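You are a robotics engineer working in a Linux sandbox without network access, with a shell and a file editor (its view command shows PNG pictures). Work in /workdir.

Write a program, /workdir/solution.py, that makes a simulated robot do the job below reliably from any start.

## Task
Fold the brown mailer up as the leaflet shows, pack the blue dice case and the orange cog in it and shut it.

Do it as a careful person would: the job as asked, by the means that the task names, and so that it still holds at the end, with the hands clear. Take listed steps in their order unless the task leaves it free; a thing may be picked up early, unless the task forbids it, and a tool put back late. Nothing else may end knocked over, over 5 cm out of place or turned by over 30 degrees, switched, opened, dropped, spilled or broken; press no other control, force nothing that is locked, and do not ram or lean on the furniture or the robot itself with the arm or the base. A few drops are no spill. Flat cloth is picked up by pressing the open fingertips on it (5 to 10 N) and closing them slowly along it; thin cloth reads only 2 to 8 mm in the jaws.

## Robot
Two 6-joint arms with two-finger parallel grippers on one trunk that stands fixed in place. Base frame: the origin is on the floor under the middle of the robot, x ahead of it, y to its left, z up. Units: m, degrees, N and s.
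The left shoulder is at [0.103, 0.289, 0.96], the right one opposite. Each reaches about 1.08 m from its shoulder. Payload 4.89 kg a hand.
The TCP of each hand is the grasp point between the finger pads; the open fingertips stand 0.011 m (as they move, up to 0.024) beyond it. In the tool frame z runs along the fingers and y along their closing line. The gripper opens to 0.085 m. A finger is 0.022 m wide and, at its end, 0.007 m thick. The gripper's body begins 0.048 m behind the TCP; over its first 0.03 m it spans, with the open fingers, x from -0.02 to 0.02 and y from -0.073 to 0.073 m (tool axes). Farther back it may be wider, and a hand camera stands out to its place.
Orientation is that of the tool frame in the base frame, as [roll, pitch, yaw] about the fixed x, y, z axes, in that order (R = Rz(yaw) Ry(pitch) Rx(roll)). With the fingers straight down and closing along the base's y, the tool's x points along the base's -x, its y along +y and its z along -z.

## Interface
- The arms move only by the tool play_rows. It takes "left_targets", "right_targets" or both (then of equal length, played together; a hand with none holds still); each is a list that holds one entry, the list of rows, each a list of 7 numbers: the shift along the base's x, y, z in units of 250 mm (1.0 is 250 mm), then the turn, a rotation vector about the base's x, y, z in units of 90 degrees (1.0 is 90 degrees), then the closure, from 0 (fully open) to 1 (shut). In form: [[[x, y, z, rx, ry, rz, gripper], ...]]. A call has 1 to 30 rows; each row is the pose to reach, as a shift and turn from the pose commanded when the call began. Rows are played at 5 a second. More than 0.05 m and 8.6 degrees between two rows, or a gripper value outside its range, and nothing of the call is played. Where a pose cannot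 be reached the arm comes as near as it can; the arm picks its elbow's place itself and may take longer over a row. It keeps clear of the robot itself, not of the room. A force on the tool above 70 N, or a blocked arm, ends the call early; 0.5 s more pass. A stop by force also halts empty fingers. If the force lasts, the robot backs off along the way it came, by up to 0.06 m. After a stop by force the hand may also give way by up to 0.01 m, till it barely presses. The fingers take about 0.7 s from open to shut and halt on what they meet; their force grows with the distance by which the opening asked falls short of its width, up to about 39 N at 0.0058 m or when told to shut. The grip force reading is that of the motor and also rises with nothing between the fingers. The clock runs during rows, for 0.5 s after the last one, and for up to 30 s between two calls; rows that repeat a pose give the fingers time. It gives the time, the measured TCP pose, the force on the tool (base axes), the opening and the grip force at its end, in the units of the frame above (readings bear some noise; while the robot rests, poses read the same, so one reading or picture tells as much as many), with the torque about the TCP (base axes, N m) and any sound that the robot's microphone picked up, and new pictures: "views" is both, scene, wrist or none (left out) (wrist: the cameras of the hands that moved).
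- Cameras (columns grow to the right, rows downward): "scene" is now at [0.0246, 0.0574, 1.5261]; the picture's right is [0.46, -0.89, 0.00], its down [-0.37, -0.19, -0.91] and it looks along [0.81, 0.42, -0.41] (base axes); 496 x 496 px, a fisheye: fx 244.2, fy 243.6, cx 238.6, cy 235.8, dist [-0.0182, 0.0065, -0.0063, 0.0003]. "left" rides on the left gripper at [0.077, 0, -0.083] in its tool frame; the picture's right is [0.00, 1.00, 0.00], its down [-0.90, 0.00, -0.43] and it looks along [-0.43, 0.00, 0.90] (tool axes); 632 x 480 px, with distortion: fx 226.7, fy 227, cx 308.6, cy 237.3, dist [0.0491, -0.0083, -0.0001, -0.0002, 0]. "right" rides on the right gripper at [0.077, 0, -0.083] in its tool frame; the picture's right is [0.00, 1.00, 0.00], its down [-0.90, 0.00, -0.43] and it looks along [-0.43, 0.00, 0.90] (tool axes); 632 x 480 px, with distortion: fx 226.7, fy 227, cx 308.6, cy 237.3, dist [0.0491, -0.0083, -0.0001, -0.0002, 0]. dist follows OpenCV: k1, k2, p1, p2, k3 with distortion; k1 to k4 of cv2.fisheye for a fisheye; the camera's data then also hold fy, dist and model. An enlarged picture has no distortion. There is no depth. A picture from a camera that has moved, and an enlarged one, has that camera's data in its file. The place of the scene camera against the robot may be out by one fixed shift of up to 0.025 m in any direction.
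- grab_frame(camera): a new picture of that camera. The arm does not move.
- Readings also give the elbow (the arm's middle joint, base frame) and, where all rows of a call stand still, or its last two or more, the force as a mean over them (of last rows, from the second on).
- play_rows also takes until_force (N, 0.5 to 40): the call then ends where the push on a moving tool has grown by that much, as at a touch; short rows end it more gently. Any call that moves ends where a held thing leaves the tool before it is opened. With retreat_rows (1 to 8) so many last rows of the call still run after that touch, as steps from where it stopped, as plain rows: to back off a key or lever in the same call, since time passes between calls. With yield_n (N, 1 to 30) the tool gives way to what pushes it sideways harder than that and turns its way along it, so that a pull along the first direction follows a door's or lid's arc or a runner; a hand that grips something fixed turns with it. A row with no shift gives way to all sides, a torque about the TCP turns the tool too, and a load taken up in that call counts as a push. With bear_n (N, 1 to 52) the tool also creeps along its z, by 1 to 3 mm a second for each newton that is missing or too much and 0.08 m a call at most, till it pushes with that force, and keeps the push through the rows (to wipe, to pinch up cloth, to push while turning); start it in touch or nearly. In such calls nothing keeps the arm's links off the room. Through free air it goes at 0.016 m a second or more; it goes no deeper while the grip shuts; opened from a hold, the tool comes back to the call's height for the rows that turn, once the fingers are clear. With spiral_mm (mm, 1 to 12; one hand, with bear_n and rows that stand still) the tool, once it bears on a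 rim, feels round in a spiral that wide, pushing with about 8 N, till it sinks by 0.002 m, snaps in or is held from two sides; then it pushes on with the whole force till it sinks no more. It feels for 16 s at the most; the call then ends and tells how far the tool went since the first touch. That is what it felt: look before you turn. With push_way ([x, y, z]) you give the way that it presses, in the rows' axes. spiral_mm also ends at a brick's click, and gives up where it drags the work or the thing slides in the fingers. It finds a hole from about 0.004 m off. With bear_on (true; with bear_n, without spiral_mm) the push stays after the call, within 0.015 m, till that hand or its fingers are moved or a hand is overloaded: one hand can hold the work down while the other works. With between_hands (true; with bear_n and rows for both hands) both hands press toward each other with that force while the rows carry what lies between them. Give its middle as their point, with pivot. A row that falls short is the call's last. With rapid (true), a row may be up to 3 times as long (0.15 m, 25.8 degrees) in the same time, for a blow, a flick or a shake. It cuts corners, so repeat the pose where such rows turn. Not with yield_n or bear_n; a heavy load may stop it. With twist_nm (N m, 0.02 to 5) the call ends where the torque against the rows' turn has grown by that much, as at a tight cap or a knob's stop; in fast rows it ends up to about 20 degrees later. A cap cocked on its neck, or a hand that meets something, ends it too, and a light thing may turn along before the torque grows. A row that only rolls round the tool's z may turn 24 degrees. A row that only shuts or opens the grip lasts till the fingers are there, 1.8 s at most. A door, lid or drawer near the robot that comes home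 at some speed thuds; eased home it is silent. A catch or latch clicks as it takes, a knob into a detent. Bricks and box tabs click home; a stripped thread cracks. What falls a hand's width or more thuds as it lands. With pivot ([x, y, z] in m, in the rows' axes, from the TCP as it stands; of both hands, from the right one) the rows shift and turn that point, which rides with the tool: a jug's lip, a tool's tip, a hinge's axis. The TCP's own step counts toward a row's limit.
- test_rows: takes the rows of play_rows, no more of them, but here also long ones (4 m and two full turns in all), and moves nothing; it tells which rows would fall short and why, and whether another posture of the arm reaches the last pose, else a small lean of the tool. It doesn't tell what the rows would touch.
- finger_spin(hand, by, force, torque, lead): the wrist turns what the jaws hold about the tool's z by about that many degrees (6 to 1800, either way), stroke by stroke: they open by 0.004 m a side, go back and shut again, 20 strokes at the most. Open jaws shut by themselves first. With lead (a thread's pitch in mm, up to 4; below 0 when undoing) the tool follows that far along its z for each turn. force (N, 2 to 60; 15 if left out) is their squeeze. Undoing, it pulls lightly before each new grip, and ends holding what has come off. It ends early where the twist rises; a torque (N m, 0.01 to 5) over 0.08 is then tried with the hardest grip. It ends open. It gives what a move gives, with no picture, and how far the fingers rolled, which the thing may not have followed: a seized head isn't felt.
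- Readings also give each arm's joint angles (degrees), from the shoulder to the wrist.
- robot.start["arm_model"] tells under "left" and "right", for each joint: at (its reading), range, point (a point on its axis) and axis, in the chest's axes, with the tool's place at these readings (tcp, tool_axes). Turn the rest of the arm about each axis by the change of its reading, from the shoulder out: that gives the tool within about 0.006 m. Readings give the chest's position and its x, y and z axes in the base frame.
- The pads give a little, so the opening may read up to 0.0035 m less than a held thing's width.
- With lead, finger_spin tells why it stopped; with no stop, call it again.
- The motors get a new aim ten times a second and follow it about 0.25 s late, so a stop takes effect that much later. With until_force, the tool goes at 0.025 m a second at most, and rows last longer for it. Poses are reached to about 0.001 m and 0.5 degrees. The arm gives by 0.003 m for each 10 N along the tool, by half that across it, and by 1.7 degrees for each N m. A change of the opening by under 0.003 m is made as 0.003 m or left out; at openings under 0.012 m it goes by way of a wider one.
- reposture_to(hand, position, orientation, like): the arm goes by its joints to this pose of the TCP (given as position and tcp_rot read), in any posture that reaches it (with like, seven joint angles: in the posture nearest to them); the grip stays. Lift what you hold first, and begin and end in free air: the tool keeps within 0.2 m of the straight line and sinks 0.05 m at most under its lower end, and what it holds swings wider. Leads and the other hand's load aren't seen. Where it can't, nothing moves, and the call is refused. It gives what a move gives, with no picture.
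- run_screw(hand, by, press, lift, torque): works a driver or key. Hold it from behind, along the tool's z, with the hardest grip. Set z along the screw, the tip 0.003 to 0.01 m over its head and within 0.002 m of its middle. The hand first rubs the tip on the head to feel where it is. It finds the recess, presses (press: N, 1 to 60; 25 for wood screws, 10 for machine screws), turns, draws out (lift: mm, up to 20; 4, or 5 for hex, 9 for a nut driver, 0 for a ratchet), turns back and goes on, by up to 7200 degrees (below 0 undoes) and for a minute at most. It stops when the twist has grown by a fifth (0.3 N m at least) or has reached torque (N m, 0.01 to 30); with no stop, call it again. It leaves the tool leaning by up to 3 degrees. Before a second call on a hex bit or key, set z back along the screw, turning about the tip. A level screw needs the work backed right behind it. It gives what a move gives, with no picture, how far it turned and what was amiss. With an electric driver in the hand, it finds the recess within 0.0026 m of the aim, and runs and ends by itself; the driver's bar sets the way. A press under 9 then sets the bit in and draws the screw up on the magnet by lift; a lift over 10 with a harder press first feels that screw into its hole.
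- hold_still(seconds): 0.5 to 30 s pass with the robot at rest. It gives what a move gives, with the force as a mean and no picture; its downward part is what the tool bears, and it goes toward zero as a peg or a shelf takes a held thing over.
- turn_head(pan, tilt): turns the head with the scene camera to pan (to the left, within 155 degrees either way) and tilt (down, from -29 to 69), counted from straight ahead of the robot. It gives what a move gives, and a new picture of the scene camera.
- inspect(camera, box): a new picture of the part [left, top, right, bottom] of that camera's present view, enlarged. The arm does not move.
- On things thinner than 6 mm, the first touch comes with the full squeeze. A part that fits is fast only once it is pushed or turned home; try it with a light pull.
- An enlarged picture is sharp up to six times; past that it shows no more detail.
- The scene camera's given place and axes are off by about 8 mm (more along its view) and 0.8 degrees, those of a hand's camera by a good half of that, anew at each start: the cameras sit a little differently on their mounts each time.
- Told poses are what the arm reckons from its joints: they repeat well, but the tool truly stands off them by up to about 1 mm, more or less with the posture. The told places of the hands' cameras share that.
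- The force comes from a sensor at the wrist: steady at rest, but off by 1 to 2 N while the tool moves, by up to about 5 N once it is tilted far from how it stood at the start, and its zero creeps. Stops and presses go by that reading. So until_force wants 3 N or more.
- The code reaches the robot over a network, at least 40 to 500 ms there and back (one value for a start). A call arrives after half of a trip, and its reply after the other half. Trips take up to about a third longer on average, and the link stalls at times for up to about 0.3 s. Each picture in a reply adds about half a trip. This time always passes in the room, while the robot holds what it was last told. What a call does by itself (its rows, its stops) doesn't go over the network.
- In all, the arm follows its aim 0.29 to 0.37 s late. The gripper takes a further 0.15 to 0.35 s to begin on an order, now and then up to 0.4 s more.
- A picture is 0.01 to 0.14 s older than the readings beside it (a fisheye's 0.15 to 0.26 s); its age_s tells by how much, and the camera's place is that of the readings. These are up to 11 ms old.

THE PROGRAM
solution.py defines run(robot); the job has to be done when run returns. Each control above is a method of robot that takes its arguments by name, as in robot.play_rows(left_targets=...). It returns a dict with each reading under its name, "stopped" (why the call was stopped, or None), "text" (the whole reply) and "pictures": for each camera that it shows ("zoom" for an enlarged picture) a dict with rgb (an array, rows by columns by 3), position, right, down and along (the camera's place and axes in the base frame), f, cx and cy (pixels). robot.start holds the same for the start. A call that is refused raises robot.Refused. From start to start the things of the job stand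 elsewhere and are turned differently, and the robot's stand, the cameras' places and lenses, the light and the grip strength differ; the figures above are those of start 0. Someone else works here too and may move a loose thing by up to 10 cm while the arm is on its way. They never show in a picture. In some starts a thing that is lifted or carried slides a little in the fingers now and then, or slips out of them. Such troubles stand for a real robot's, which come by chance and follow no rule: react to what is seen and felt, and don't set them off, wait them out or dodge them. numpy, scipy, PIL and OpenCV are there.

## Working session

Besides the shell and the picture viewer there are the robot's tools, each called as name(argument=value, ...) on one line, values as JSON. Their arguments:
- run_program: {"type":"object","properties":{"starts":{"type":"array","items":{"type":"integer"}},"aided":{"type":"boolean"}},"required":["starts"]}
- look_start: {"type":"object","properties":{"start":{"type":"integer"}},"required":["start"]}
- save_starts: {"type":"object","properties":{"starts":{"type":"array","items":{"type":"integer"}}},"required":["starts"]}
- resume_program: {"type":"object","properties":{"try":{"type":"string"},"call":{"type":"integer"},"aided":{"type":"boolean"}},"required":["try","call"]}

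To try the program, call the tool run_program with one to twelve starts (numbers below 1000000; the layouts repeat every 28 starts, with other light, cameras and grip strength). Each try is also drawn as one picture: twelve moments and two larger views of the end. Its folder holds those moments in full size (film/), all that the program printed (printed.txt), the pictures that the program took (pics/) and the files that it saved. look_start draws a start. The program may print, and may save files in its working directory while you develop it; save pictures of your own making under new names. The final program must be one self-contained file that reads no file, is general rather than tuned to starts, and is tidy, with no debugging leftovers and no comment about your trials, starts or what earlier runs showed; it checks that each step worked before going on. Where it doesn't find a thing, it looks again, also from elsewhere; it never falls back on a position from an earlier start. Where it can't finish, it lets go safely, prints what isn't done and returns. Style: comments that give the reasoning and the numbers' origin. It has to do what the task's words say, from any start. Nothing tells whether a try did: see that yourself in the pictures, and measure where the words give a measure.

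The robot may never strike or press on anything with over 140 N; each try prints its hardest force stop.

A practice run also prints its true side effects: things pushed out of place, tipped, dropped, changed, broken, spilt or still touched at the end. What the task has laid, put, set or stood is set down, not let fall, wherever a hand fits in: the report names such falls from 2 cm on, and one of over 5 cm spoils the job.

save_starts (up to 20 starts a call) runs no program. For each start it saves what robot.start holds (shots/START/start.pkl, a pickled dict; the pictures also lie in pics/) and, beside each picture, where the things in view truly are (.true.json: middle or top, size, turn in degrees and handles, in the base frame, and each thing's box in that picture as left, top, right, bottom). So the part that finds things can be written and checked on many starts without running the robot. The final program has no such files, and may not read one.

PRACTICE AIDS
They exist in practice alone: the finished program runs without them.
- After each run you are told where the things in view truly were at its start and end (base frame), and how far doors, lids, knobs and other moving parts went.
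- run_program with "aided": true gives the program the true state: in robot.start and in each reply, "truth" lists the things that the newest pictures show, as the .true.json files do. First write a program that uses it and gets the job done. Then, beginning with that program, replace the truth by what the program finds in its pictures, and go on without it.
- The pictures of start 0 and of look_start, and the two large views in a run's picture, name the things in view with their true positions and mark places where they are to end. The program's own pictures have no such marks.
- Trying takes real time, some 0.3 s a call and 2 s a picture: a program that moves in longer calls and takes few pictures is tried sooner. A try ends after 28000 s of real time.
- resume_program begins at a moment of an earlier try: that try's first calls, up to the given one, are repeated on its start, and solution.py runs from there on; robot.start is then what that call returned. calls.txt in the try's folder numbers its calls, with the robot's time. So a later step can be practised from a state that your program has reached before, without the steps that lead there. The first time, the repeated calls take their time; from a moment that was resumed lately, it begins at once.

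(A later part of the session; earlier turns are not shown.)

```bash
cd /workdir; ls; cat lib.py
```

```text
__pycache__
cam.py
e1.py
e2.py
e3.py
e4.py
e5.py
lib.py
mk.sh
model.py
mont.py
notes
o1.py
o2.py
o3.py
opt.py
ph1.py
pics
runs
shots
solution.py
start0
sur.py
t.py
import numpy as np, json, re
from scipy.spatial.transform import Rotation as Rot
def rpy(v): return Rot.from_euler('xyz',v,degrees=True)
def unit(v):
    v=np.array(v,float); return v/np.linalg.norm(v)
def tip_len(w):
    return 11+np.sqrt(57.5**2-(37-(85-w)/2)**2)-44
def axes(z,x):
    """tool rotation: fingers along z, camera side towards x"""
    z=unit(z);x=np.array(x,float);x=unit(x-z*(x@z))
    return Rot.from_matrix(np.c_[x,np.cross(z,x),z])
def lean(az,tilt,cam):
    """body leans towards azimuth az (deg, box frame) by tilt; camera at azimuth cam before leaning"""
    R0=axes([0,0,-1],[np.cos(np.radians(cam)),np.sin(np.radians(cam)),0])
    a=np.radians(az)
    return Rot.from_rotvec(np.radians(tilt)*np.array([-np.sin(a),np.cos(a),0]))*R0
class Rig:
    def __init__(s,robot):
        s.r=robot; s.last=robot.start; s.T={}
        s.p={};s.R={};s.g={}
        for h in('left','right'):
            s.sync(h); w=s.last[h+'_grip_width']*1000; s.g[h]=0 if w<1.5 else min(85,w)
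        s.keep(robot.start)
        s.o=np.zeros(3);s.F=Rot.identity()
    def frame(s,x,y,z,yaw):
        s.o=np.array([x,y,z])*1000;s.F=Rot.from_euler('z',yaw,degrees=True)
    def keep(s,o):
        for t in o.get('truth',[]) or []: s.T[t['name']]=dict(t,t=o.get('time_s'))
        if 'left_position' in o: s.last=o
        return o
    def sync(s,h):
        s.p[h]=np.array(s.last[h+'_position'])*1000;s.R[h]=rpy(s.last[h+'_tcp_rot'])
    def tip(s,h,meas=True):
        p,R=(np.array(s.last[h+'_position'])*1000,rpy(s.last[h+'_tcp_rot'])) if meas else (s.p[h],s.R[h])
        return s.F.inv().apply(p+R.apply([0,0,tip_len(s.g[h])])-s.o)
    def rot(s,h): return s.F.inv()*s.R[h]
    def force(s,h): return s.F.inv().apply(s.last[h+'_contact_force'])
    def _rows(s,h,way):
        """way: list of (tip pos, R or None, opening or None) in box frame -> base poses"""
        out=[];R=s.rot(h);g=s.g[h];p=s.tip(h,False)
        for w in way:
            w=tuple(w)+(None,)*(3-len(w))
            p=p if w[0] is None else np.array(w[0],float)
            R=R if w[1] is None else w[1]; g=g if w[2] is None else w[2]
            out.append((p,R,g))
        return out
    def move(s,left=None,right=None,step=30,ang=7,say=None,carry=False,**kw):
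        ways={h:s._rows(h,w) for h,w in(('left',left),('right',right)) if w is not None}
        n=max(len(w) for w in ways.values())
        for h in ways: ways[h]+= [ways[h][-1]]*(n-len(ways[h]))
        cur={h:(s.tip(h,False),s.rot(h),s.g[h]) for h in ways}
        seq={h:[] for h in ways}
        for i in range(n):
            m=1
            for h in ways:
                a,b=cur[h],ways[h][i]
                m=max(m,np.linalg.norm(b[0]-a[0])/step,np.degrees((b[1]*a[1].inv()).magnitude())/ang)
            m=int(np.ceil(m-1e-6))
            for h in ways:
                a,b=cur[h],ways[h][i];w=(b[1]*a[1].inv()).as_rotvec()
                for k in range(1,m+1):
                    t=k/m;R=s.F*Rot.from_rotvec(w*t)*a[1];g=a[2]+(b[2]-a[2])*t
                    seq[h].append((s.o+s.F.apply(a[0]+(b[0]-a[0])*t)-R.apply([0,0,tip_len(g)]),R,g))
                cur[h]=b
        N=len(next(iter(seq.values())));views=kw.pop('views',None)
        if 'push_way' in kw: kw['push_way']=[float(v) for v in s.F.apply(kw['push_way'])]
        i=0
        while i<N:
            j=min(N,i+30);i0=i
            for h in seq:
                for k in range(i,j):
                    if np.degrees((seq[h][k][1]*s.R[h].inv()).magnitude())>170: j=k;break
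            a={h+'_targets':[[[float(v) for v in list((p-s.p[h])/250)+list((R*s.R[h].inv()).as_rotvec()/(np.pi/2))+[min(1,max(0,1-g/85))]] for p,R,g in seq[h][i:j]]] for h in seq}
            if j==N and views: a['views']=views
            o=s.keep(s.r.play_rows(**a,**kw))
            for h in seq: s.p[h],s.R[h],s.g[h]=seq[h][j-1]
            i=j
            extra=[l for l in o['text'].split('\n') if not l.startswith(('left_','right_','chest','head','time_s','left joints','right joints'))]
            if extra: print('   !',[e[:110] for e in extra])
            if o['stopped'] or 'bear_n' in kw or 'yield_n' in kw:
                for h in seq: s.sync(h)
                if o['stopped'] and 'held thing' in o['text'] and not carry:
                    i=i0+int(re.search(r'stopped in row (\d+)',o['text']).group(1))-1
                elif o['stopped']: break
        if say is not None: s.say(say,list(seq))
        return o
    def say(s,label,hs=('left','right')):
        print(f"{label} t={s.last['time_s']}",*[f"| {h[0]} tip {np.round(s.tip(h),1).tolist()} F {np.round(s.force(h),1).tolist()} w {s.last[h+'_grip_width']*1000:.1f}" for h in hs])
    def px(s,P):
        c=s.scene;P=(s.o+s.F.apply(P))/1000-c['position']
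        x=P@c['right'];y=P@c['down'];z=P@c['along'];d=c['dist']
        r=np.hypot(x,y);th=np.arctan2(r,z);td=th*(1+d[0]*th**2+d[1]*th**4+d[2]*th**6+d[3]*th**8)
        return np.array([x*td/r*c['f']+c['cx'],y*td/r*c['fy']+c['cy']])
    def head(s):
        o=s.o/1000
        r=s.keep(s.r.turn_head(pan=float(np.degrees(np.arctan2(o[1],o[0]))),tilt=50));s.scene=r['pictures']['scene']
    def snap(s,label='',at=(0,40,30),half=55):
        u,v=s.px(at)
        o=s.keep(s.r.inspect(camera='scene',box=[int(u-half),int(v-half),int(u+half),int(v+half)]))
        s.angles(label,o)
    def angles(s,label,o):
        A={t['name'][13:]:t['now'] for t in o.get('truth',[]) if 'now' in t}
        b=[t for t in o.get('truth',[]) if t['name']=='brown mailer']
        sh=lambda k:''.join(w[0] for w in k.split()).upper()
        print('  #',label,' '.join(f'{sh(k)}={v:.0f}' for k,v in sorted(A.items()) if abs(v)>=0.5),[(np.round(s.F.inv().apply(np.array(t['centre'])*1000-s.o)).tolist(),t['yaw'],t['tilt']) for t in b])
    def frame_truth(s):
        t=s.T['brown mailer'];s.frame(t['centre'][0],t['centre'][1],0.740,t['yaw'])
```

```bash
cd /workdir; cat ph1.py; cat e3.py; cat e5.py; cat mk.sh
```

```text
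def sind(a): return np.sin(np.radians(a))
def cosd(a): return np.cos(np.radians(a))
def rz(a): return Rot.from_euler('z',a,degrees=True)
def rx(a): return Rot.from_euler('x',a,degrees=True)
def ry(a): return Rot.from_euler('y',a,degrees=True)
DOWN=lean(0,0,-90)
OTHER={'left':'right','right':'left'}
SIDE={'left':-1,'right':1}
def at(point,R,local,w=None):
    """waypoint that puts the tool's point local (from the tip's middle) on point"""
    return (np.array(point,float)-R.apply(local),R,w)
def wall_pt(sy,X,a,r,n=0):
    """point of the front (sy=-1) or back wall at angle a: r from the hinge, n to its inside"""
    return np.array([X,sy*(54+r*cosd(a)-n*sind(a)),1.5+r*sind(a)+n*cosd(a)])
def press(r,h,point,R,w,force):
    p=np.array(point,float)
    r.move(**{h:[(p+[0,0,6],R,w)]})
    r.move(**{h:[(None,)]*6},bear_n=force,push_way=[0,0,-1],bear_on=True,say='hold')
def cage_to(r,x,y,yaw):
    def n(s,out,z): return (np.array([s*(138+7.5+out),s*(55.5+11+out),z]),DOWN,0)
    r.move(left=[n(-1,12,70),n(-1,12,8)],right=[n(1,12,70),n(1,12,8)],step=45)
    r.move(left=[n(-1,12,-1),n(-1,-.5,-1)],right=[n(1,12,-1),n(1,-.5,-1)],step=6,say='cage')
    r.frame(x,y,0.74,yaw)
    r.move(left=[n(-1,-.5,-1)],right=[n(1,-.5,-1)],step=20,say='moved')
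    r.move(left=[n(-1,5,-1),n(-1,8,60)],right=[n(1,5,-1),n(1,8,60)]);r.snap('caged')
def hold_flap(r,h,force=35):
    s=SIDE[h];R=lean(90-90*s,20,90-90*s)
    r.move(**{h:[((s*190,0,60),R,70)]})
    press(r,h,(s*180,0,7),R,70,force)
def fold_front(r,top=165):
    X=25;R=rx(25)*DOWN;H=lean(135,45,135)
    def way(a,pre=0):
        if a<=65: return at(wall_pt(-1,X,a,63,-1.5)+[0,pre,0],R,(-11,0,-15))
        return at(wall_pt(-1,X,a,50,-1.5),R,(-11,0,0))
    r.move(left=[((-35,38,70),H,0)],right=[((X+60,-150,70),R,0)],step=45)
    press(r,'left',(-35,38,10),H,0,30)
    r.move(right=[(way(0,-12)[0]+[0,0,30],),way(0,-12)])
    r.move(right=[way(0,3)]+[way(a,3) for a in range(5,31,5)],step=6,say='F30');r.snap('F30')
    r.move(right=[way(a,max(0,(60-a)/10)) for a in range(40,141,10)],step=12,say='F140');r.snap('F140')
    r.move(right=[way(a) for a in range(147,top+1,6)],step=6,say='Ftop');r.snap('Ftop')
    r.move(right=[way(a) for a in range(150,69,-20)]+[(way(70)[0]+[30,-20,70],)],step=20)
    r.move(left=[((-35,38,30),),((-70,20,100),)]);r.sync('left');r.snap('F rest')
def lift_back(r):
    X=20;E=(11,0,0)
    def edge(a,pre,over):
        p=wall_pt(1,X,a,223.3-pre,-1.5);return at(p-[0,0,over],DOWN,E,0)
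    r.move(right=[((X+60,0,110),DOWN,0),((X,298,50),),((X,298,6),)],step=45)
    r.move(right=[edge(0,-10,1),edge(0,2.5,1)],step=4,say='B push')
    r.move(right=[edge(a,2.5,1) for a in(2,4,6,9,12,16,20)],step=10,say='B20');r.snap('B20')
    r.move(right=[edge(a,2.5+(a-20)/20,1) for a in range(26,63,6)],step=25,say='B62');r.snap('B62')
    r.move(right=[edge(a,3,1) for a in range(52,21,-10)]+[(edge(22,3,1)[0]+[0,15,10],)],step=40);r.snap('B rel')
def over_back(r,top=165):
    S=lean(0,50,-90)
    def side(a):
        return (wall_pt(1,np.interp(a,[100,130],[60,30]),a,195,-13),lean(0,np.interp(a,[80,125],[50,0]),-90),0)
    def face(a,rad,back=0,X=0): return at(wall_pt(1,X,a,rad,-1.5),rx(-back)*DOWN,(11,0,0))
    r.move(right=[((130,262,110),lean(0,25,-90)),((125,246,14),S),((60,246,12),)])
    r.move(right=[side(a) for a in range(15,136,10)],step=35,say='B135');r.snap('B135')
    r.move(right=[face(133,170,8,20),face(130,120,20),face(124,52,25)],step=35,say='Bdown');r.snap('Bdown')
    r.move(right=[face(a,52,np.interp(a,[130,150],[25,10])) for a in range(135,top+1,6)],step=6,say='Btop');r.snap('Btop')
    r.move(right=[face(145,52,15),face(124,52,25),face(126,120,20),face(126,205)]+[face(a,205) for a in range(120,69,-10)]+[(face(70,205)[0]+[0,10,60],)],step=35);r.snap('B rest')
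    r.move(right=[((200,100,260),),((200,-30,150),)],step=45)
def hold_floor(r,h,force=25):
    s=SIDE[h];R=lean(90-90*s,25,-90)
    r.move(**{h:[((s*80,-5,110),R,0),((s*40,-5,25),)]})
    press(r,h,(s*35,-5,6),R,0,force)
def unflap(r,h):
    s=SIDE[h];r.move(**{h:[((s*185,0,30),),((s*170,-10,120),)]});r.sync(h)
def unhold(r,h):
    s=SIDE[h]
    r.move(**{h:[((s*40,-5,25),),((s*80,-5,110),),((s*190,-40,130),)]});r.sync(h)
def tilt(vx,vy,cam=-90): return lean(np.degrees(np.arctan2(vy,vx)),np.hypot(vx,vy),cam)
def reach_of(R,d,w=0):
    """how far the finger tips stand out from their middle in direction d"""
    l=np.abs(R.inv().apply(d));return 11*l[0]+(7.5+w/2)*l[1]
def hold_wall(r,h,force=22,shift=0):
    s=SIDE[h];R=lean(90-90*s,12,90-90*s)
    r.move(**{h:[((s*65,-60,110),R,40),((s*42,-57,25),),((s*38,-54,9),None,14)]},step=45)
    r.move(**{h:[(None,None,0)]*3})
    if shift:
        r.o=r.o+r.F.apply([0,shift,0]);r.move(**{h:[((s*38,-54,9),)]},step=20)
    r.move(**{h:[(None,)]*7},bear_n=force,push_way=[0,0,-1],bear_on=True,say='holdw')
def unwall(r,h):
    s=SIDE[h]
    r.move(**{h:[(r.tip(h)+[0,0,3],None,0),(None,None,30),(None,),(None,),((s*65,-58,115),),((s*190,-50,130),)]});r.sync(h)
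def mirror(s,vx,vy,cam): return tilt(s*vx,vy,-90+s*(cam+90))
def fold_ear(r,h,sy,first=-40):
    s=SIDE[h]
    def way(al,rad=33,gap=0):
        out=np.array([s*sind(al),sy*cosd(al),0]);along=np.array([s*cosd(al),-sy*sind(al),0])
        K=[-30,30,100,168]
        if sy>0: R=mirror(s,*[np.interp(al,K,c) for c in([40,44,38,8],[28,24,-15,-30],[8,-4,-36,-85])]);z=9+reach_of(R,[0,0,1]);rho=reach_of(R,out)
        else: R=mirror(s,np.interp(al,K,[5,10,10,10]),0,-90);z=33;rho=11*abs(cosd(al))+10*abs(sind(al))
        p=np.array([s*90,sy*(55.5 if sy>0 else 54),z])+rad*along+out*(1.5+gap+rho)
        return (p,R,0)
    if sy>0:
        first=-20;p,R,_=way(first,33,20)
        r.move(**{h:[((s*215,40,110),DOWN,0),(p+[s*70,10,55],R),(p+[s*30,10,10],),(p,)]},step=45)
    else:
        p,R,_=way(first,33,8)
        r.move(**{h:[(p+[s*30,0,70],R,0),(p+[0,0,40],),(p,)]},step=45)
    r.move(**{h:[way(a) for a in np.linspace(first,90,11)]},step=12,say='ear90');r.snap('ear90')
    r.move(**{h:[way(a) for a in np.linspace(100,171,6)]},step=12,say='ear180');r.snap('ear180')
    r.move(**{h:[way(a) for a in (150,120,90,70)]+[(way(70)[0]+[s*50,0,60],)]},step=20);r.snap('ear rest')
def side_pt(a,X=60):
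    return (wall_pt(1,np.interp(a,[100,130],[X,30]),a,195,-13),lean(0,np.interp(a,[80,125],[56,0]),-90),0)
def front_pt(a,pre=0,X=40):
    R=rx(25)*DOWN
    if a<=65: return at(wall_pt(-1,X,a,63,-1.5)+[0,pre,0],R,(-11,0,-np.interp(a,[0,65],[28,15])),0)
    return at(wall_pt(-1,X,a,50,-1.5),R,(-11,0,0),0)
def raise_walls(r):
    R=lean(180,25,-90)
    def push(z): return at((-25,-100,z),R,(-11,7.5,0),0)
    r.move(left=[push(60),push(8)],right=[((200,200,110),lean(0,35,-90),0),((130,245,34),lean(0,56,-90))],step=45)
    r.move(left=[push(-12)],step=3,say='seesaw');r.snap('seesaw')
    r.move(right=[((60,245,32),)],step=20,say='under')
    r.move(left=[push(0),push(8)],step=4,say='let go')
    r.move(left=[push(25),((-45,12,45),)],step=35)
    r.move(left=[((-45,12,10),)],step=10)
    r.move(left=[(None,)]*6,bear_n=30,push_way=[0,0,-1],bear_on=True,say='hold');r.snap('held')
    r.move(right=[side_pt(a) for a in range(20,81,10)],step=35,say='B80');r.snap('B80')
    r.move(right=[side_pt(a) for a in range(70,29,-10)]+[(side_pt(30)[0]+[70,0,0],),((190,150,170),lean(0,20,-90)),((150,-130,110),front_pt(0)[1]),(front_pt(0,-12)[0]+[0,0,40],),front_pt(0,-12)],step=45);r.snap('B rel')
    r.move(right=[front_pt(0,3)]+[front_pt(a,3) for a in range(5,31,5)],step=6,say='F30');r.snap('F30')
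    r.move(right=[front_pt(a,max(0,(60-a)/10)) for a in range(40,121,10)],step=12,say='F120');r.snap('F120')
    r.move(right=[front_pt(a) for a in(100,80,66)]+[(front_pt(66)[0]+[20,-25,0],),((150,-130,110),)],step=25)
    r.move(left=[((-45,12,25),),((-90,-5,70),)]);r.sync('left')
def set_walls(r,top=165):
    def face(a,rad,back=0,X=0): return at(wall_pt(1,X,a,rad,-1.5),rx(-back)*DOWN,(11,0,0))
    hold_flap(r,'left');r.snap('held')
    r.move(right=[((190,150,170),lean(0,20,-90)),(side_pt(27)[0]+[70,0,0],side_pt(27)[1]),side_pt(27)]+[side_pt(a) for a in range(45,136,10)],step=40,say='B135');r.snap('B135')
    r.move(right=[face(133,170,8,20),face(130,120,20),face(124,52,25)],step=35,say='Bdown');r.snap('Bdown')
    r.move(right=[face(a,52,np.interp(a,[130,150],[25,10])) for a in range(135,top+1,6)],step=6,say='Btop');r.snap('Btop')
    r.move(right=[face(145,52,15),face(124,52,25),face(126,120,20),face(126,205)]+[face(a,205) for a in range(120,69,-10)]+[(face(70,205)[0]+[0,10,60],)],step=35);r.snap('B rest')
    r.move(right=[((200,100,260),),((150,-130,130),front_pt(0)[1]),(front_pt(66,X=0)[0]+[0,-30,50],),(front_pt(66,X=0)[0]+[0,-25,-5],)],step=45)
    r.move(right=[front_pt(a,X=0) for a in range(70,141,10)],step=12,say='F140');r.snap('F140')
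    r.move(right=[front_pt(a,X=0) for a in range(147,top+1,6)],step=6,say='Ftop');r.snap('Ftop')
    r.move(right=[front_pt(a,X=0) for a in range(150,69,-20)]+[(front_pt(70,X=0)[0]+[30,-20,70],),((190,-60,130),DOWN)],step=25);r.snap('F rest')
def roll_side(r,h):
    s=SIDE[h];D=DOWN;m=np.array([s,1,1]);o=OTHER[h]
    def tool(X,z,w,R=D):
        """inner finger's tip middle at X, z"""
        return (np.array([X+w/2+3.75,-10,z])*m,R,w)
    def under(a,Y=-10):
        R=lean(90-90*s,np.interp(a,[50,98],[45,0]),-90)
        rad=np.interp(a,[12,45],[112,116]);n=np.interp(a,[12,45],[10,1.5])
        return at(np.array([93+rad*cosd(a)+n*sind(a),Y,1.5+rad*sind(a)-n*cosd(a)])*m,R,(0,7.5*s,0),0)
    def top(f,l=48):
        wt=min(90,.55*f);hx,hz=93-6.7*sind(wt),64.7+6.7*cosd(wt)
        X,z=hx-l*sind(f)+1.5*cosd(f),hz+l*cosd(f)+1.5*sind(f)
        X+=np.interp(f,[80,100],[3.75,-3.75])
        gap=np.interp(f,[90,130,170],[12,3,0])
        return tool(X,z,np.interp(f,[0,60],[0,1])*(94.5+gap-X-3.75))
    p,R,_=under(12,-36)
    r.move(**{h:[(np.array([250,-36,70])*m,R,0),(np.array([245,-36,9])*m,)]},step=45)
    r.move(**{o:[((-s*38,-54,12),),((-s*38,-54,9+38),)]},step=10,say='lifted',carry=True);r.snap('lifted')
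    r.move(**{h:[(np.array([212,-36,9])*m,)]},step=15,say='under')
    r.move(**{o:[((-s*38,-54,9),)],h:[under(14,-36)]},step=8,say='lowered',carry=True)
    r.move(**{o:[(None,)]*7},bear_n=22,push_way=[0,0,-1],bear_on=True,say='holdw');r.snap('lowered')
    r.move(**{h:[under(a,np.interp(a,[30,70],[-36,-10])) for a in range(20,99,6)]},step=16,say='S98');r.snap('S98')
    def jaws(lam,Xi,zi,Xo=94.5,Y=-10):
        """inner pad's lower edge at (Xi,zi), hand leaning inward by lam, outer pad's upper end on X=Xo"""
        w=(Xo-Xi+37*sind(lam))/cosd(lam)
        return (np.array([s*(Xi+w/2*cosd(lam)),Y,zi+w/2*sind(lam)]),lean(90+90*s,lam,-90),w)
    def st(l): r.snap(l,at=(s*50,0,40),half=45)
    r.move(**{h:[top(f) for f in(20,30,45,60,75,90,105,120,135,150)]},step=10,say='T150');st('T150')
    r.move(**{h:[jaws(*a) for a in((6,63,18),(12,67,12),(12,71,11),(12,75,11.5),(12,79,12),(10,82,12),(8,85,12),(5,86.5,12))]+[(None,)]*2},step=2,say='lock');st('lock')
    p=r.tip(h,False)
    r.move(**{h:[(p,D,30),(p,),((s*89.5,-10,80),),(None,None,0),(None,),(None,),((s*89.5,-10,71),)]},step=20);st('free')
    r.move(**{h:[((s*89.5,-10,58),)]},step=3,until_force=20,say='seat')
    r.move(**{h:[((s*89.5,-10,90),),((s*170,-40,130),)]});st('seated')
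def run(robot):
    r=Rig(robot);r.frame_truth();r.head()
    cage_to(r,EDGE+0.057,-0.06,-90);raise_walls(r);set_walls(r);unflap(r,'left')
    r.frame_truth();hold_wall(r,'left',shift=60);fold_ear(r,'right',1);fold_ear(r,'right',-1)
    hold_wall(r,'right');unwall(r,'left');fold_ear(r,'left',1);fold_ear(r,'left',-1)
    roll_side(r,'left');hold_wall(r,'left');unwall(r,'right');roll_side(r,'right');unwall(r,'left');r.snap('walls');print(r.o,r.F.as_euler('xyz',degrees=True))
EDGE=0.462
def run(robot):
    r=Rig(robot);r.frame(0.567,-0.049,0.74,-86);r.say('start');r.head();h='left';s=-1
    def st(l): r.snap(l,at=(s*50,0,40),half=45)
    r.move(left=[((-88,0,110),DOWN,0),((-89,0,72),)])
    r.move(left=[((-89,0,58),)],step=3,until_force=25,say='press top');st('pressed')
    r.move(left=[((-89,0,110),),((-170,0,130),)]);st('after')
    unwall(r,'right');st('released')
    r.move(right=[((0,-20,110),DOWN,0),((0,-20,40),)])
    for y in(-44,-48,-52,-58,-64): r.move(right=[((0,y,40),)],step=3,say=f'out{y}');st('')
    r.move(right=[((0,-20,40),)],step=10);st('free')
    r.move(right=[((0,-20,100),),((30,-95,100),),((30,-95,40),)])
    for y in(-66,-62,-58): r.move(right=[((30,y,40),)],step=5,say=f'in{y}');st('')
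    r.move(right=[((30,-95,40),)],step=10);st('free')
#!/bin/bash
cat lib.py "$@" > solution.py; python3 -m py_compile solution.py
```

```bash
cd /workdir; cat runs/017_start5/printed.txt | tail -90; ls runs/017_start5 runs/017_start5/pics | head -100; sed -n 75,110p runs/017_start5/calls.txt
```

```text
cage t=6.1 | l tip [-145.5, -66.4, -0.8] F [-2.6, -1.8, 0.7] w 0.0 | r tip [146.0, 66.4, -0.3] F [3.9, 2.7, 1.8] w 0.0
moved t=8.4 | l tip [-145.2, -66.4, -1.0] F [-2.6, 0.1, -0.2] w 0.0 | r tip [145.9, 66.5, -0.4] F [1.7, 2.2, 1.8] w 0.0
  # caged  [([0.0, 0.0, 2.0], -90.0, 0)]
seesaw t=15.2 | l tip [-18.5, -111.1, -7.9] F [0.6, 1.4, 3.1] w 0.0
  # seesaw FW=-3 [([-0.0, -2.0, 15.0], -90.0, 13)]
under t=17.2 | r tip [60.4, 244.7, 31.7] F [0.5, 0.4, -2.4] w 0.0
let go t=19.1 | l tip [-17.6, -111.4, 10.7] F [0.4, 0.8, 0.7] w 0.0
hold t=24.8 | l tip [-45.0, 12.8, 2.7] F [-1.3, -1.0, 28.8] w 0.0
  # held BW=11 L=8 [([-0.0, -2.0, 2.0], -89.0, 0)]
B80 t=27.6 | r tip [60.7, 100.6, 191.8] F [1.1, 1.7, -3.6] w 0.0
  # B80 BW=72 L=11 TF=2 [([-0.0, -2.0, 1.0], -89.0, 0)]
  # B rel BW=30 L=1 [([-0.0, -2.0, 1.0], -89.0, 0)]
F30 t=38.2 | r tip [40.9, -108.2, 6.0] F [2.5, -1.7, -4.7] w 0.0
  # F30 BW=30 FW=31 L=1 [([-0.0, -1.0, 1.0], -88.0, 0)]
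F120 t=41.2 | r tip [40.5, -41.0, 42.0] F [0.4, -2.7, -0.6] w 0.0
  # F120 BW=30 FW=118 L=1 [([-0.0, -1.0, 1.0], -88.0, 0)]
hold t=53.7 | l tip [-179.0, 0.4, 3.1] F [3.0, -3.4, 32.2] w 76.6
  # held BW=30 FW=60 [([-1.0, -2.0, 2.0], -88.0, 0)]
B135 t=63.5 | r tip [30.0, -74.8, 147.9] F [1.2, 1.1, 0.0] w 0.0
  # B135 BW=128 FW=59 LBE=-1 LIW=0 LWT=-0 L=7 TF=1 [([-1.0, -2.0, 2.0], -88.0, 0)]
Bdown t=66.1 | r tip [-0.2, 36.7, 40.6] F [-0.5, 0.1, 2.2] w 0.0
  # Bdown BW=121 FW=59 LBE=-1 LIW=0 TF=1 [([-1.0, -2.0, 2.0], -88.0, 0)]
Btop t=68.8 | r tip [0.1, 22.3, 29.1] F [4.0, 11.8, 31.7] w 0.0
  # Btop BW=145 FW=59 LBE=-14 RBE=-14 [([-1.0, -3.0, 1.0], -88.0, 0)]
  # B rest BW=77 FW=59 LBE=-6 L=1 RBE=-6 TF=1 [([-1.0, -3.0, 2.0], -88.0, 0)]
F140 t=81.7 | r tip [-0.2, -27.8, 31.4] F [-1.2, -5.6, 2.6] w 0.0
  # F140 BW=76 FW=138 LBE=-6 LFE=-3 L=1 RBE=-6 RFE=-3 [([-1.0, -1.0, 1.0], -88.0, 0)]
Ftop t=84.0 | r tip [-0.7, -17.5, 24.6] F [3.4, -12.2, 29.0] w 0.0
  # Ftop BW=75 FW=148 LBE=-6 LFE=-21 L=1 RBE=-6 RFE=-21 [([-1.0, 4.0, 1.0], -87.0, 0)]
  # F rest BW=75 LBE=-6 LFE=-8 RFE=-8 [([-1.0, 4.0, 2.0], -87.0, 0)]
   ! ['stopped in row 3 (left hand): the held thing left the tool; the commanded pose is now the measured one']
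holdw t=100.2 | l tip [-38.2, -53.2, 8.3] F [-3.1, -4.8, 23.2] w 2.8
ear90 t=109.9 | r tip [103.2, 22.3, 17.1] F [2.6, 0.6, -2.1] w 0.0
  # ear90 BW=90 FW=90 LBE=-6 LFE=-8 RBE=83 RFE=-8 [([-1.0, 0.0, 2.0], -87.0, 0)]
ear180 t=113.3 | r tip [59.9, 39.0, 15.5] F [2.2, -0.2, -2.8] w 0.0
  # ear180 BW=64 FW=90 LFE=-8 RBE=160 RFE=-8 [([-1.0, 0.0, 2.0], -87.0, 0)]
  # ear rest BW=64 FW=90 LBE=-6 LFE=-8 RBE=84 RFE=-8 [([-1.0, 0.0, 2.0], -87.0, 0)]
ear90 t=124.5 | r tip [102.5, -21.6, 33.2] F [2.6, -0.5, -1.5] w 0.0
  # ear90 BW=64 FW=90 LBE=-6 LFE=-8 RBE=84 RFE=88 [([-1.0, 0.0, 2.0], -87.0, 0)]
ear180 t=126.9 | r tip [60.9, -35.4, 33.0] F [1.6, 0.6, -1.2] w 0.0
  # ear180 BW=64 FW=90 LBE=-6 LFE=-8 RBE=84 RFE=169 [([-1.0, 0.0, 2.0], -87.0, 0)]
  # ear rest BW=64 FW=90 LBE=-6 LFE=-8 RBE=84 RFE=89 [([-1.0, 0.0, 2.0], -87.0, 0)]
holdw t=139.2 | r tip [39.1, -54.0, 9.3] F [2.9, -5.7, 23.0] w 3.2
ear90 t=154.5 | l tip [-102.6, 21.7, 17.2] F [-0.6, 1.1, 1.9] w 0.0
  # ear90 BW=91 FW=90 LBE=87 LFE=-8 RBE=84 RFE=89 [([-1.0, 0.0, 2.0], -87.0, 0)]
ear180 t=157.9 | l tip [-59.4, 38.4, 15.3] F [-1.9, 0.6, 0.4] w 0.0
  # ear180 BW=65 FW=90 LBE=158 LFE=-8 RBE=84 RFE=89 [([-1.0, 0.0, 1.0], -87.0, 0)]
  # ear rest BW=65 FW=90 LBE=83 LFE=-8 RBE=84 RFE=89 [([-1.0, 0.0, 1.0], -87.0, 0)]
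ear90 t=169.1 | l tip [-101.4, -21.4, 32.5] F [-1.3, 0.2, -0.4] w 0.0
  # ear90 BW=65 FW=90 LBE=83 LFE=92 RBE=84 RFE=89 [([0.0, 1.0, 2.0], -87.0, 0)]
ear180 t=171.5 | l tip [-60.2, -34.8, 32.6] F [-2.0, 3.3, 0.9] w 0.0
  # ear180 BW=65 FW=90 LBE=83 LFE=172 RBE=84 RFE=89 [([0.0, 1.0, 2.0], -87.0, 0)]
  # ear rest BW=65 FW=90 LBE=83 LFE=91 RBE=84 RFE=89 [([0.0, 1.0, 2.0], -87.0, 0)]
lifted t=178.9 | r tip [38.0, -54.2, 36.7] F [0.8, -0.0, -2.2] w 2.8
  # lifted BW=65 FW=75 LBE=83 LFE=91 RBE=84 RFE=89 [([-2.0, -2.0, 16.0], -87.0, 15)]
under t=180.7 | l tip [-211.5, -36.2, 8.0] F [0.2, 1.1, 0.4] w 0.0
lowered t=182.6 | l tip [-209.6, -36.0, 13.9] F [0.3, 0.6, 0.8] w 0.0 | r tip [38.1, -53.7, 8.4] F [2.3, -5.4, 21.6] w 3.2
holdw t=184.9 | r tip [38.1, -53.7, 8.3] F [2.4, -5.6, 21.7] w 3.2
  # lowered BW=65 FW=90 LBE=83 LFE=91 LIW=7 LOW=11 LWT=7 RBE=84 RFE=88 [([0.0, 1.0, 2.0], -87.0, 0)]
S98 t=189.8 | l tip [-86.3, -10.0, 116.0] F [-0.9, -0.1, 1.0] w 0.0
  # S98 BW=65 FW=90 LBE=90 LFE=91 LIW=9 LOW=90 LWT=10 RBE=84 RFE=88 [([0.0, 1.0, 1.0], -87.0, 0)]
   ! ['stopped in row 16 (left hand): the held thing left the tool; the commanded pose is now the measured one']
T150 t=196.6 | l tip [-78.2, -9.9, 25.6] F [0.4, 1.2, 3.5] w 36.0
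  # T150 BW=65 FW=90 LBE=89 LFE=91 LIW=98 LOW=88 LWT=50 RBE=84 RFE=88 [([0.0, 1.0, 1.0], -87.0, 0)]
lock t=201.3 | l tip [-86.3, -10.1, 16.0] F [12.3, -1.2, 7.0] w 28.0
  # lock BW=65 FW=90 LBE=89 LFE=91 LIW=115 LOW=90 LWT=46 RBE=84 RFE=88 [([-3.0, 1.0, 1.0], -87.0, 0)]
  # free BW=65 FW=90 LBE=83 LFE=91 LIW=64 LOW=46 LWT=44 RBE=84 RFE=88 [([-4.0, 1.0, 1.0], -86.0, 0)]
seat t=207.3 | l tip [-90.2, -9.4, 66.4] F [-4.9, -2.6, 19.4] w 12.3
  # seated BW=65 FW=93 LBE=83 LFE=91 LIW=4 LOW=51 LWT=2 RBE=84 RFE=88 ROW=5 [([-8.0, -4.0, 13.0], -81.0, 7)]
holdw t=218.7 | l tip [-38.1, -53.6, 9.4] F [-2.3, -2.8, 23.2] w 3.2
lifted t=230.3 | l tip [-37.7, -54.0, 38.5] F [-0.0, 1.3, 0.5] w 2.8
  # lifted BW=65 FW=74 LBE=83 LFE=91 LIW=39 LOW=39 LWT=23 RBE=84 RFE=88 ROW=0 [([-2.0, -3.0, 16.0], -87.0, 15)]
under t=232.2 | r tip [219.9, -33.7, 10.5] F [23.4, 2.1, -2.6] w 0.0
lowered t=234.1 | l tip [-37.5, -52.6, 8.8] F [-5.9, -0.9, 19.1] w 3.2 | r tip [209.4, -35.5, 14.1] F [2.5, 0.5, -4.1] w 0.0
holdw t=236.3 | l tip [-37.5, -52.6, 8.8] F [-4.3, -3.8, 23.3] w 3.2
  # lowered BW=65 FW=88 LBE=83 LFE=91 LIW=32 LOW=51 LWT=20 RBE=84 RFE=88 RIW=6 ROW=11 RWT=7 [([-2.0, 1.0, 1.0], -87.0, 0)]
S98 t=240.4 | r tip [86.4, -9.2, 117.2] F [2.7, -0.3, -1.3] w 0.0
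  # S98 FW=88 LBE=83 LFE=91 LIW=32 LOW=51 LWT=19 RBE=90 RFE=90 RIW=8 ROW=90 RWT=9 [([-2.0, 1.0, 1.0], -87.0, 0)]
T150 t=244.8 | r tip [77.1, -9.1, 28.3] F [-2.1, 0.8, 6.3] w 36.0
  # T150 BW=64 FW=88 LBE=83 LFE=91 LIW=32 LOW=51 LWT=19 RBE=90 RFE=89 RIW=95 ROW=89 RWT=52 [([-2.0, 1.0, 1.0], -87.0, 0)]
lock t=249.9 | r tip [86.1, -9.0, 15.9] F [-15.5, -0.7, 5.1] w 25.5
  # lock BW=65 FW=87 LBE=83 LFE=91 LIW=34 LOW=49 LWT=20 RBE=89 RFE=90 RIW=115 ROW=90 RWT=48 [([1.0, 1.0, 1.0], -88.0, 0)]
  # free FW=88 LBE=83 LFE=91 LIW=35 LOW=48 LWT=20 RBE=84 RFE=89 RIW=79 ROW=50 RWT=36 [([3.0, -0.0, 1.0], -89.0, 0)]
   ! ['stopped in row 5 (right hand): the force on the tool changed by as much as was asked; the commanded pose now l']
seat t=256.4 | r tip [88.8, -9.0, 70.3] F [-0.1, -1.0, 1.8] w 0.0
  # seated BW=65 FW=88 LBE=83 LFE=91 LIW=36 LOW=48 LWT=20 RBE=84 RFE=89 RIW=64 ROW=51 RWT=30 [([3.0, -0.0, 1.0], -89.0, 0)]
  # walls LBE=83 LFE=91 LIW=31 LOW=40 LWT=18 RBE=84 RFE=88 RIW=64 ROW=50 RWT=30 [([3.0, 1.0, 1.0], -90.0, 0)]
[581.91777209 -54.85984263 740.        ] [  0.   0. -87.]
runs/017_start5:
calls.txt
film
film.png
pics
printed.txt
solution.py

runs/017_start5/pics:
000_left.json
000_left.png
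000_right.json
000_right.png
000_scene.json
000_scene.png
001_scene.json
001_scene.png
007_zoom.json
007_zoom.png
011_zoom.json
011_zoom.png
018_zoom.json
018_zoom.png
021_zoom.json
021_zoom.png
024_zoom.json
024_zoom.png
026_zoom.json
026_zoom.png
029_zoom.json
029_zoom.png
036_zoom.json
036_zoom.png
040_zoom.json
040_zoom.png
042_zoom.json
042_zoom.png
045_zoom.json
045_zoom.png
048_zoom.json
048_zoom.png
052_zoom.json
052_zoom.png
054_zoom.json
054_zoom.png
057_zoom.json
057_zoom.png
069_zoom.json
069_zoom.png
072_zoom.json
072_zoom.png
074_zoom.json
074_zoom.png
078_zoom.json
078_zoom.png
080_zoom.json
080_zoom.png
083_zoom.json
083_zoom.png
093_zoom.json
093_zoom.png
096_zoom.json
096_zoom.png
098_zoom.json
098_zoom.png
102_zoom.json
102_zoom.png
104_zoom.json
104_zoom.png
106_zoom.json
106_zoom.png
110_zoom.json
110_zoom.png
114_zoom.json
114_zoom.png
117_zoom.json
117_zoom.png
120_zoom.json
120_zoom.png
123_zoom.json
123_zoom.png
125_zoom.json
125_zoom.png
128_zoom.json
128_zoom.png
137_zoom.json
137_zoom.png
141_zoom.json
141_zoom.png
144_zoom.json
144_zoom.png
146_zoom.json
146_zoom.png
148_zoom.json
148_zoom.png
151_zoom.json
151_zoom.png
154_zoom.json
154_zoom.png
156_zoom.json
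75 158.1 s inspect
76 162.2 s play_rows
77 162.4 s inspect
78 166.0 s play_rows
79 169.1 s play_rows
80 169.3 s inspect
81 171.5 s play_rows
82 171.8 s inspect
83 174.4 s play_rows
84 174.6 s inspect
85 177.0 s play_rows
86 178.9 s play_rows
87 179.1 s inspect
88 180.7 s play_rows
89 182.6 s play_rows
90 184.9 s play_rows
91 185.1 s inspect
92 189.8 s play_rows
93 190.1 s inspect
94 194.9 s play_rows
95 196.6 s play_rows
96 196.8 s inspect
97 201.3 s play_rows
98 201.5 s inspect
99 205.1 s play_rows
100 205.3 s inspect
101 207.3 s play_rows
102 209.4 s play_rows
103 209.7 s inspect
104 214.5 s play_rows
105 216.4 s play_rows
106 218.7 s play_rows
107 223.5 s play_rows
108 227.6 s play_rows
109 230.3 s play_rows
110 230.6 s inspect
```

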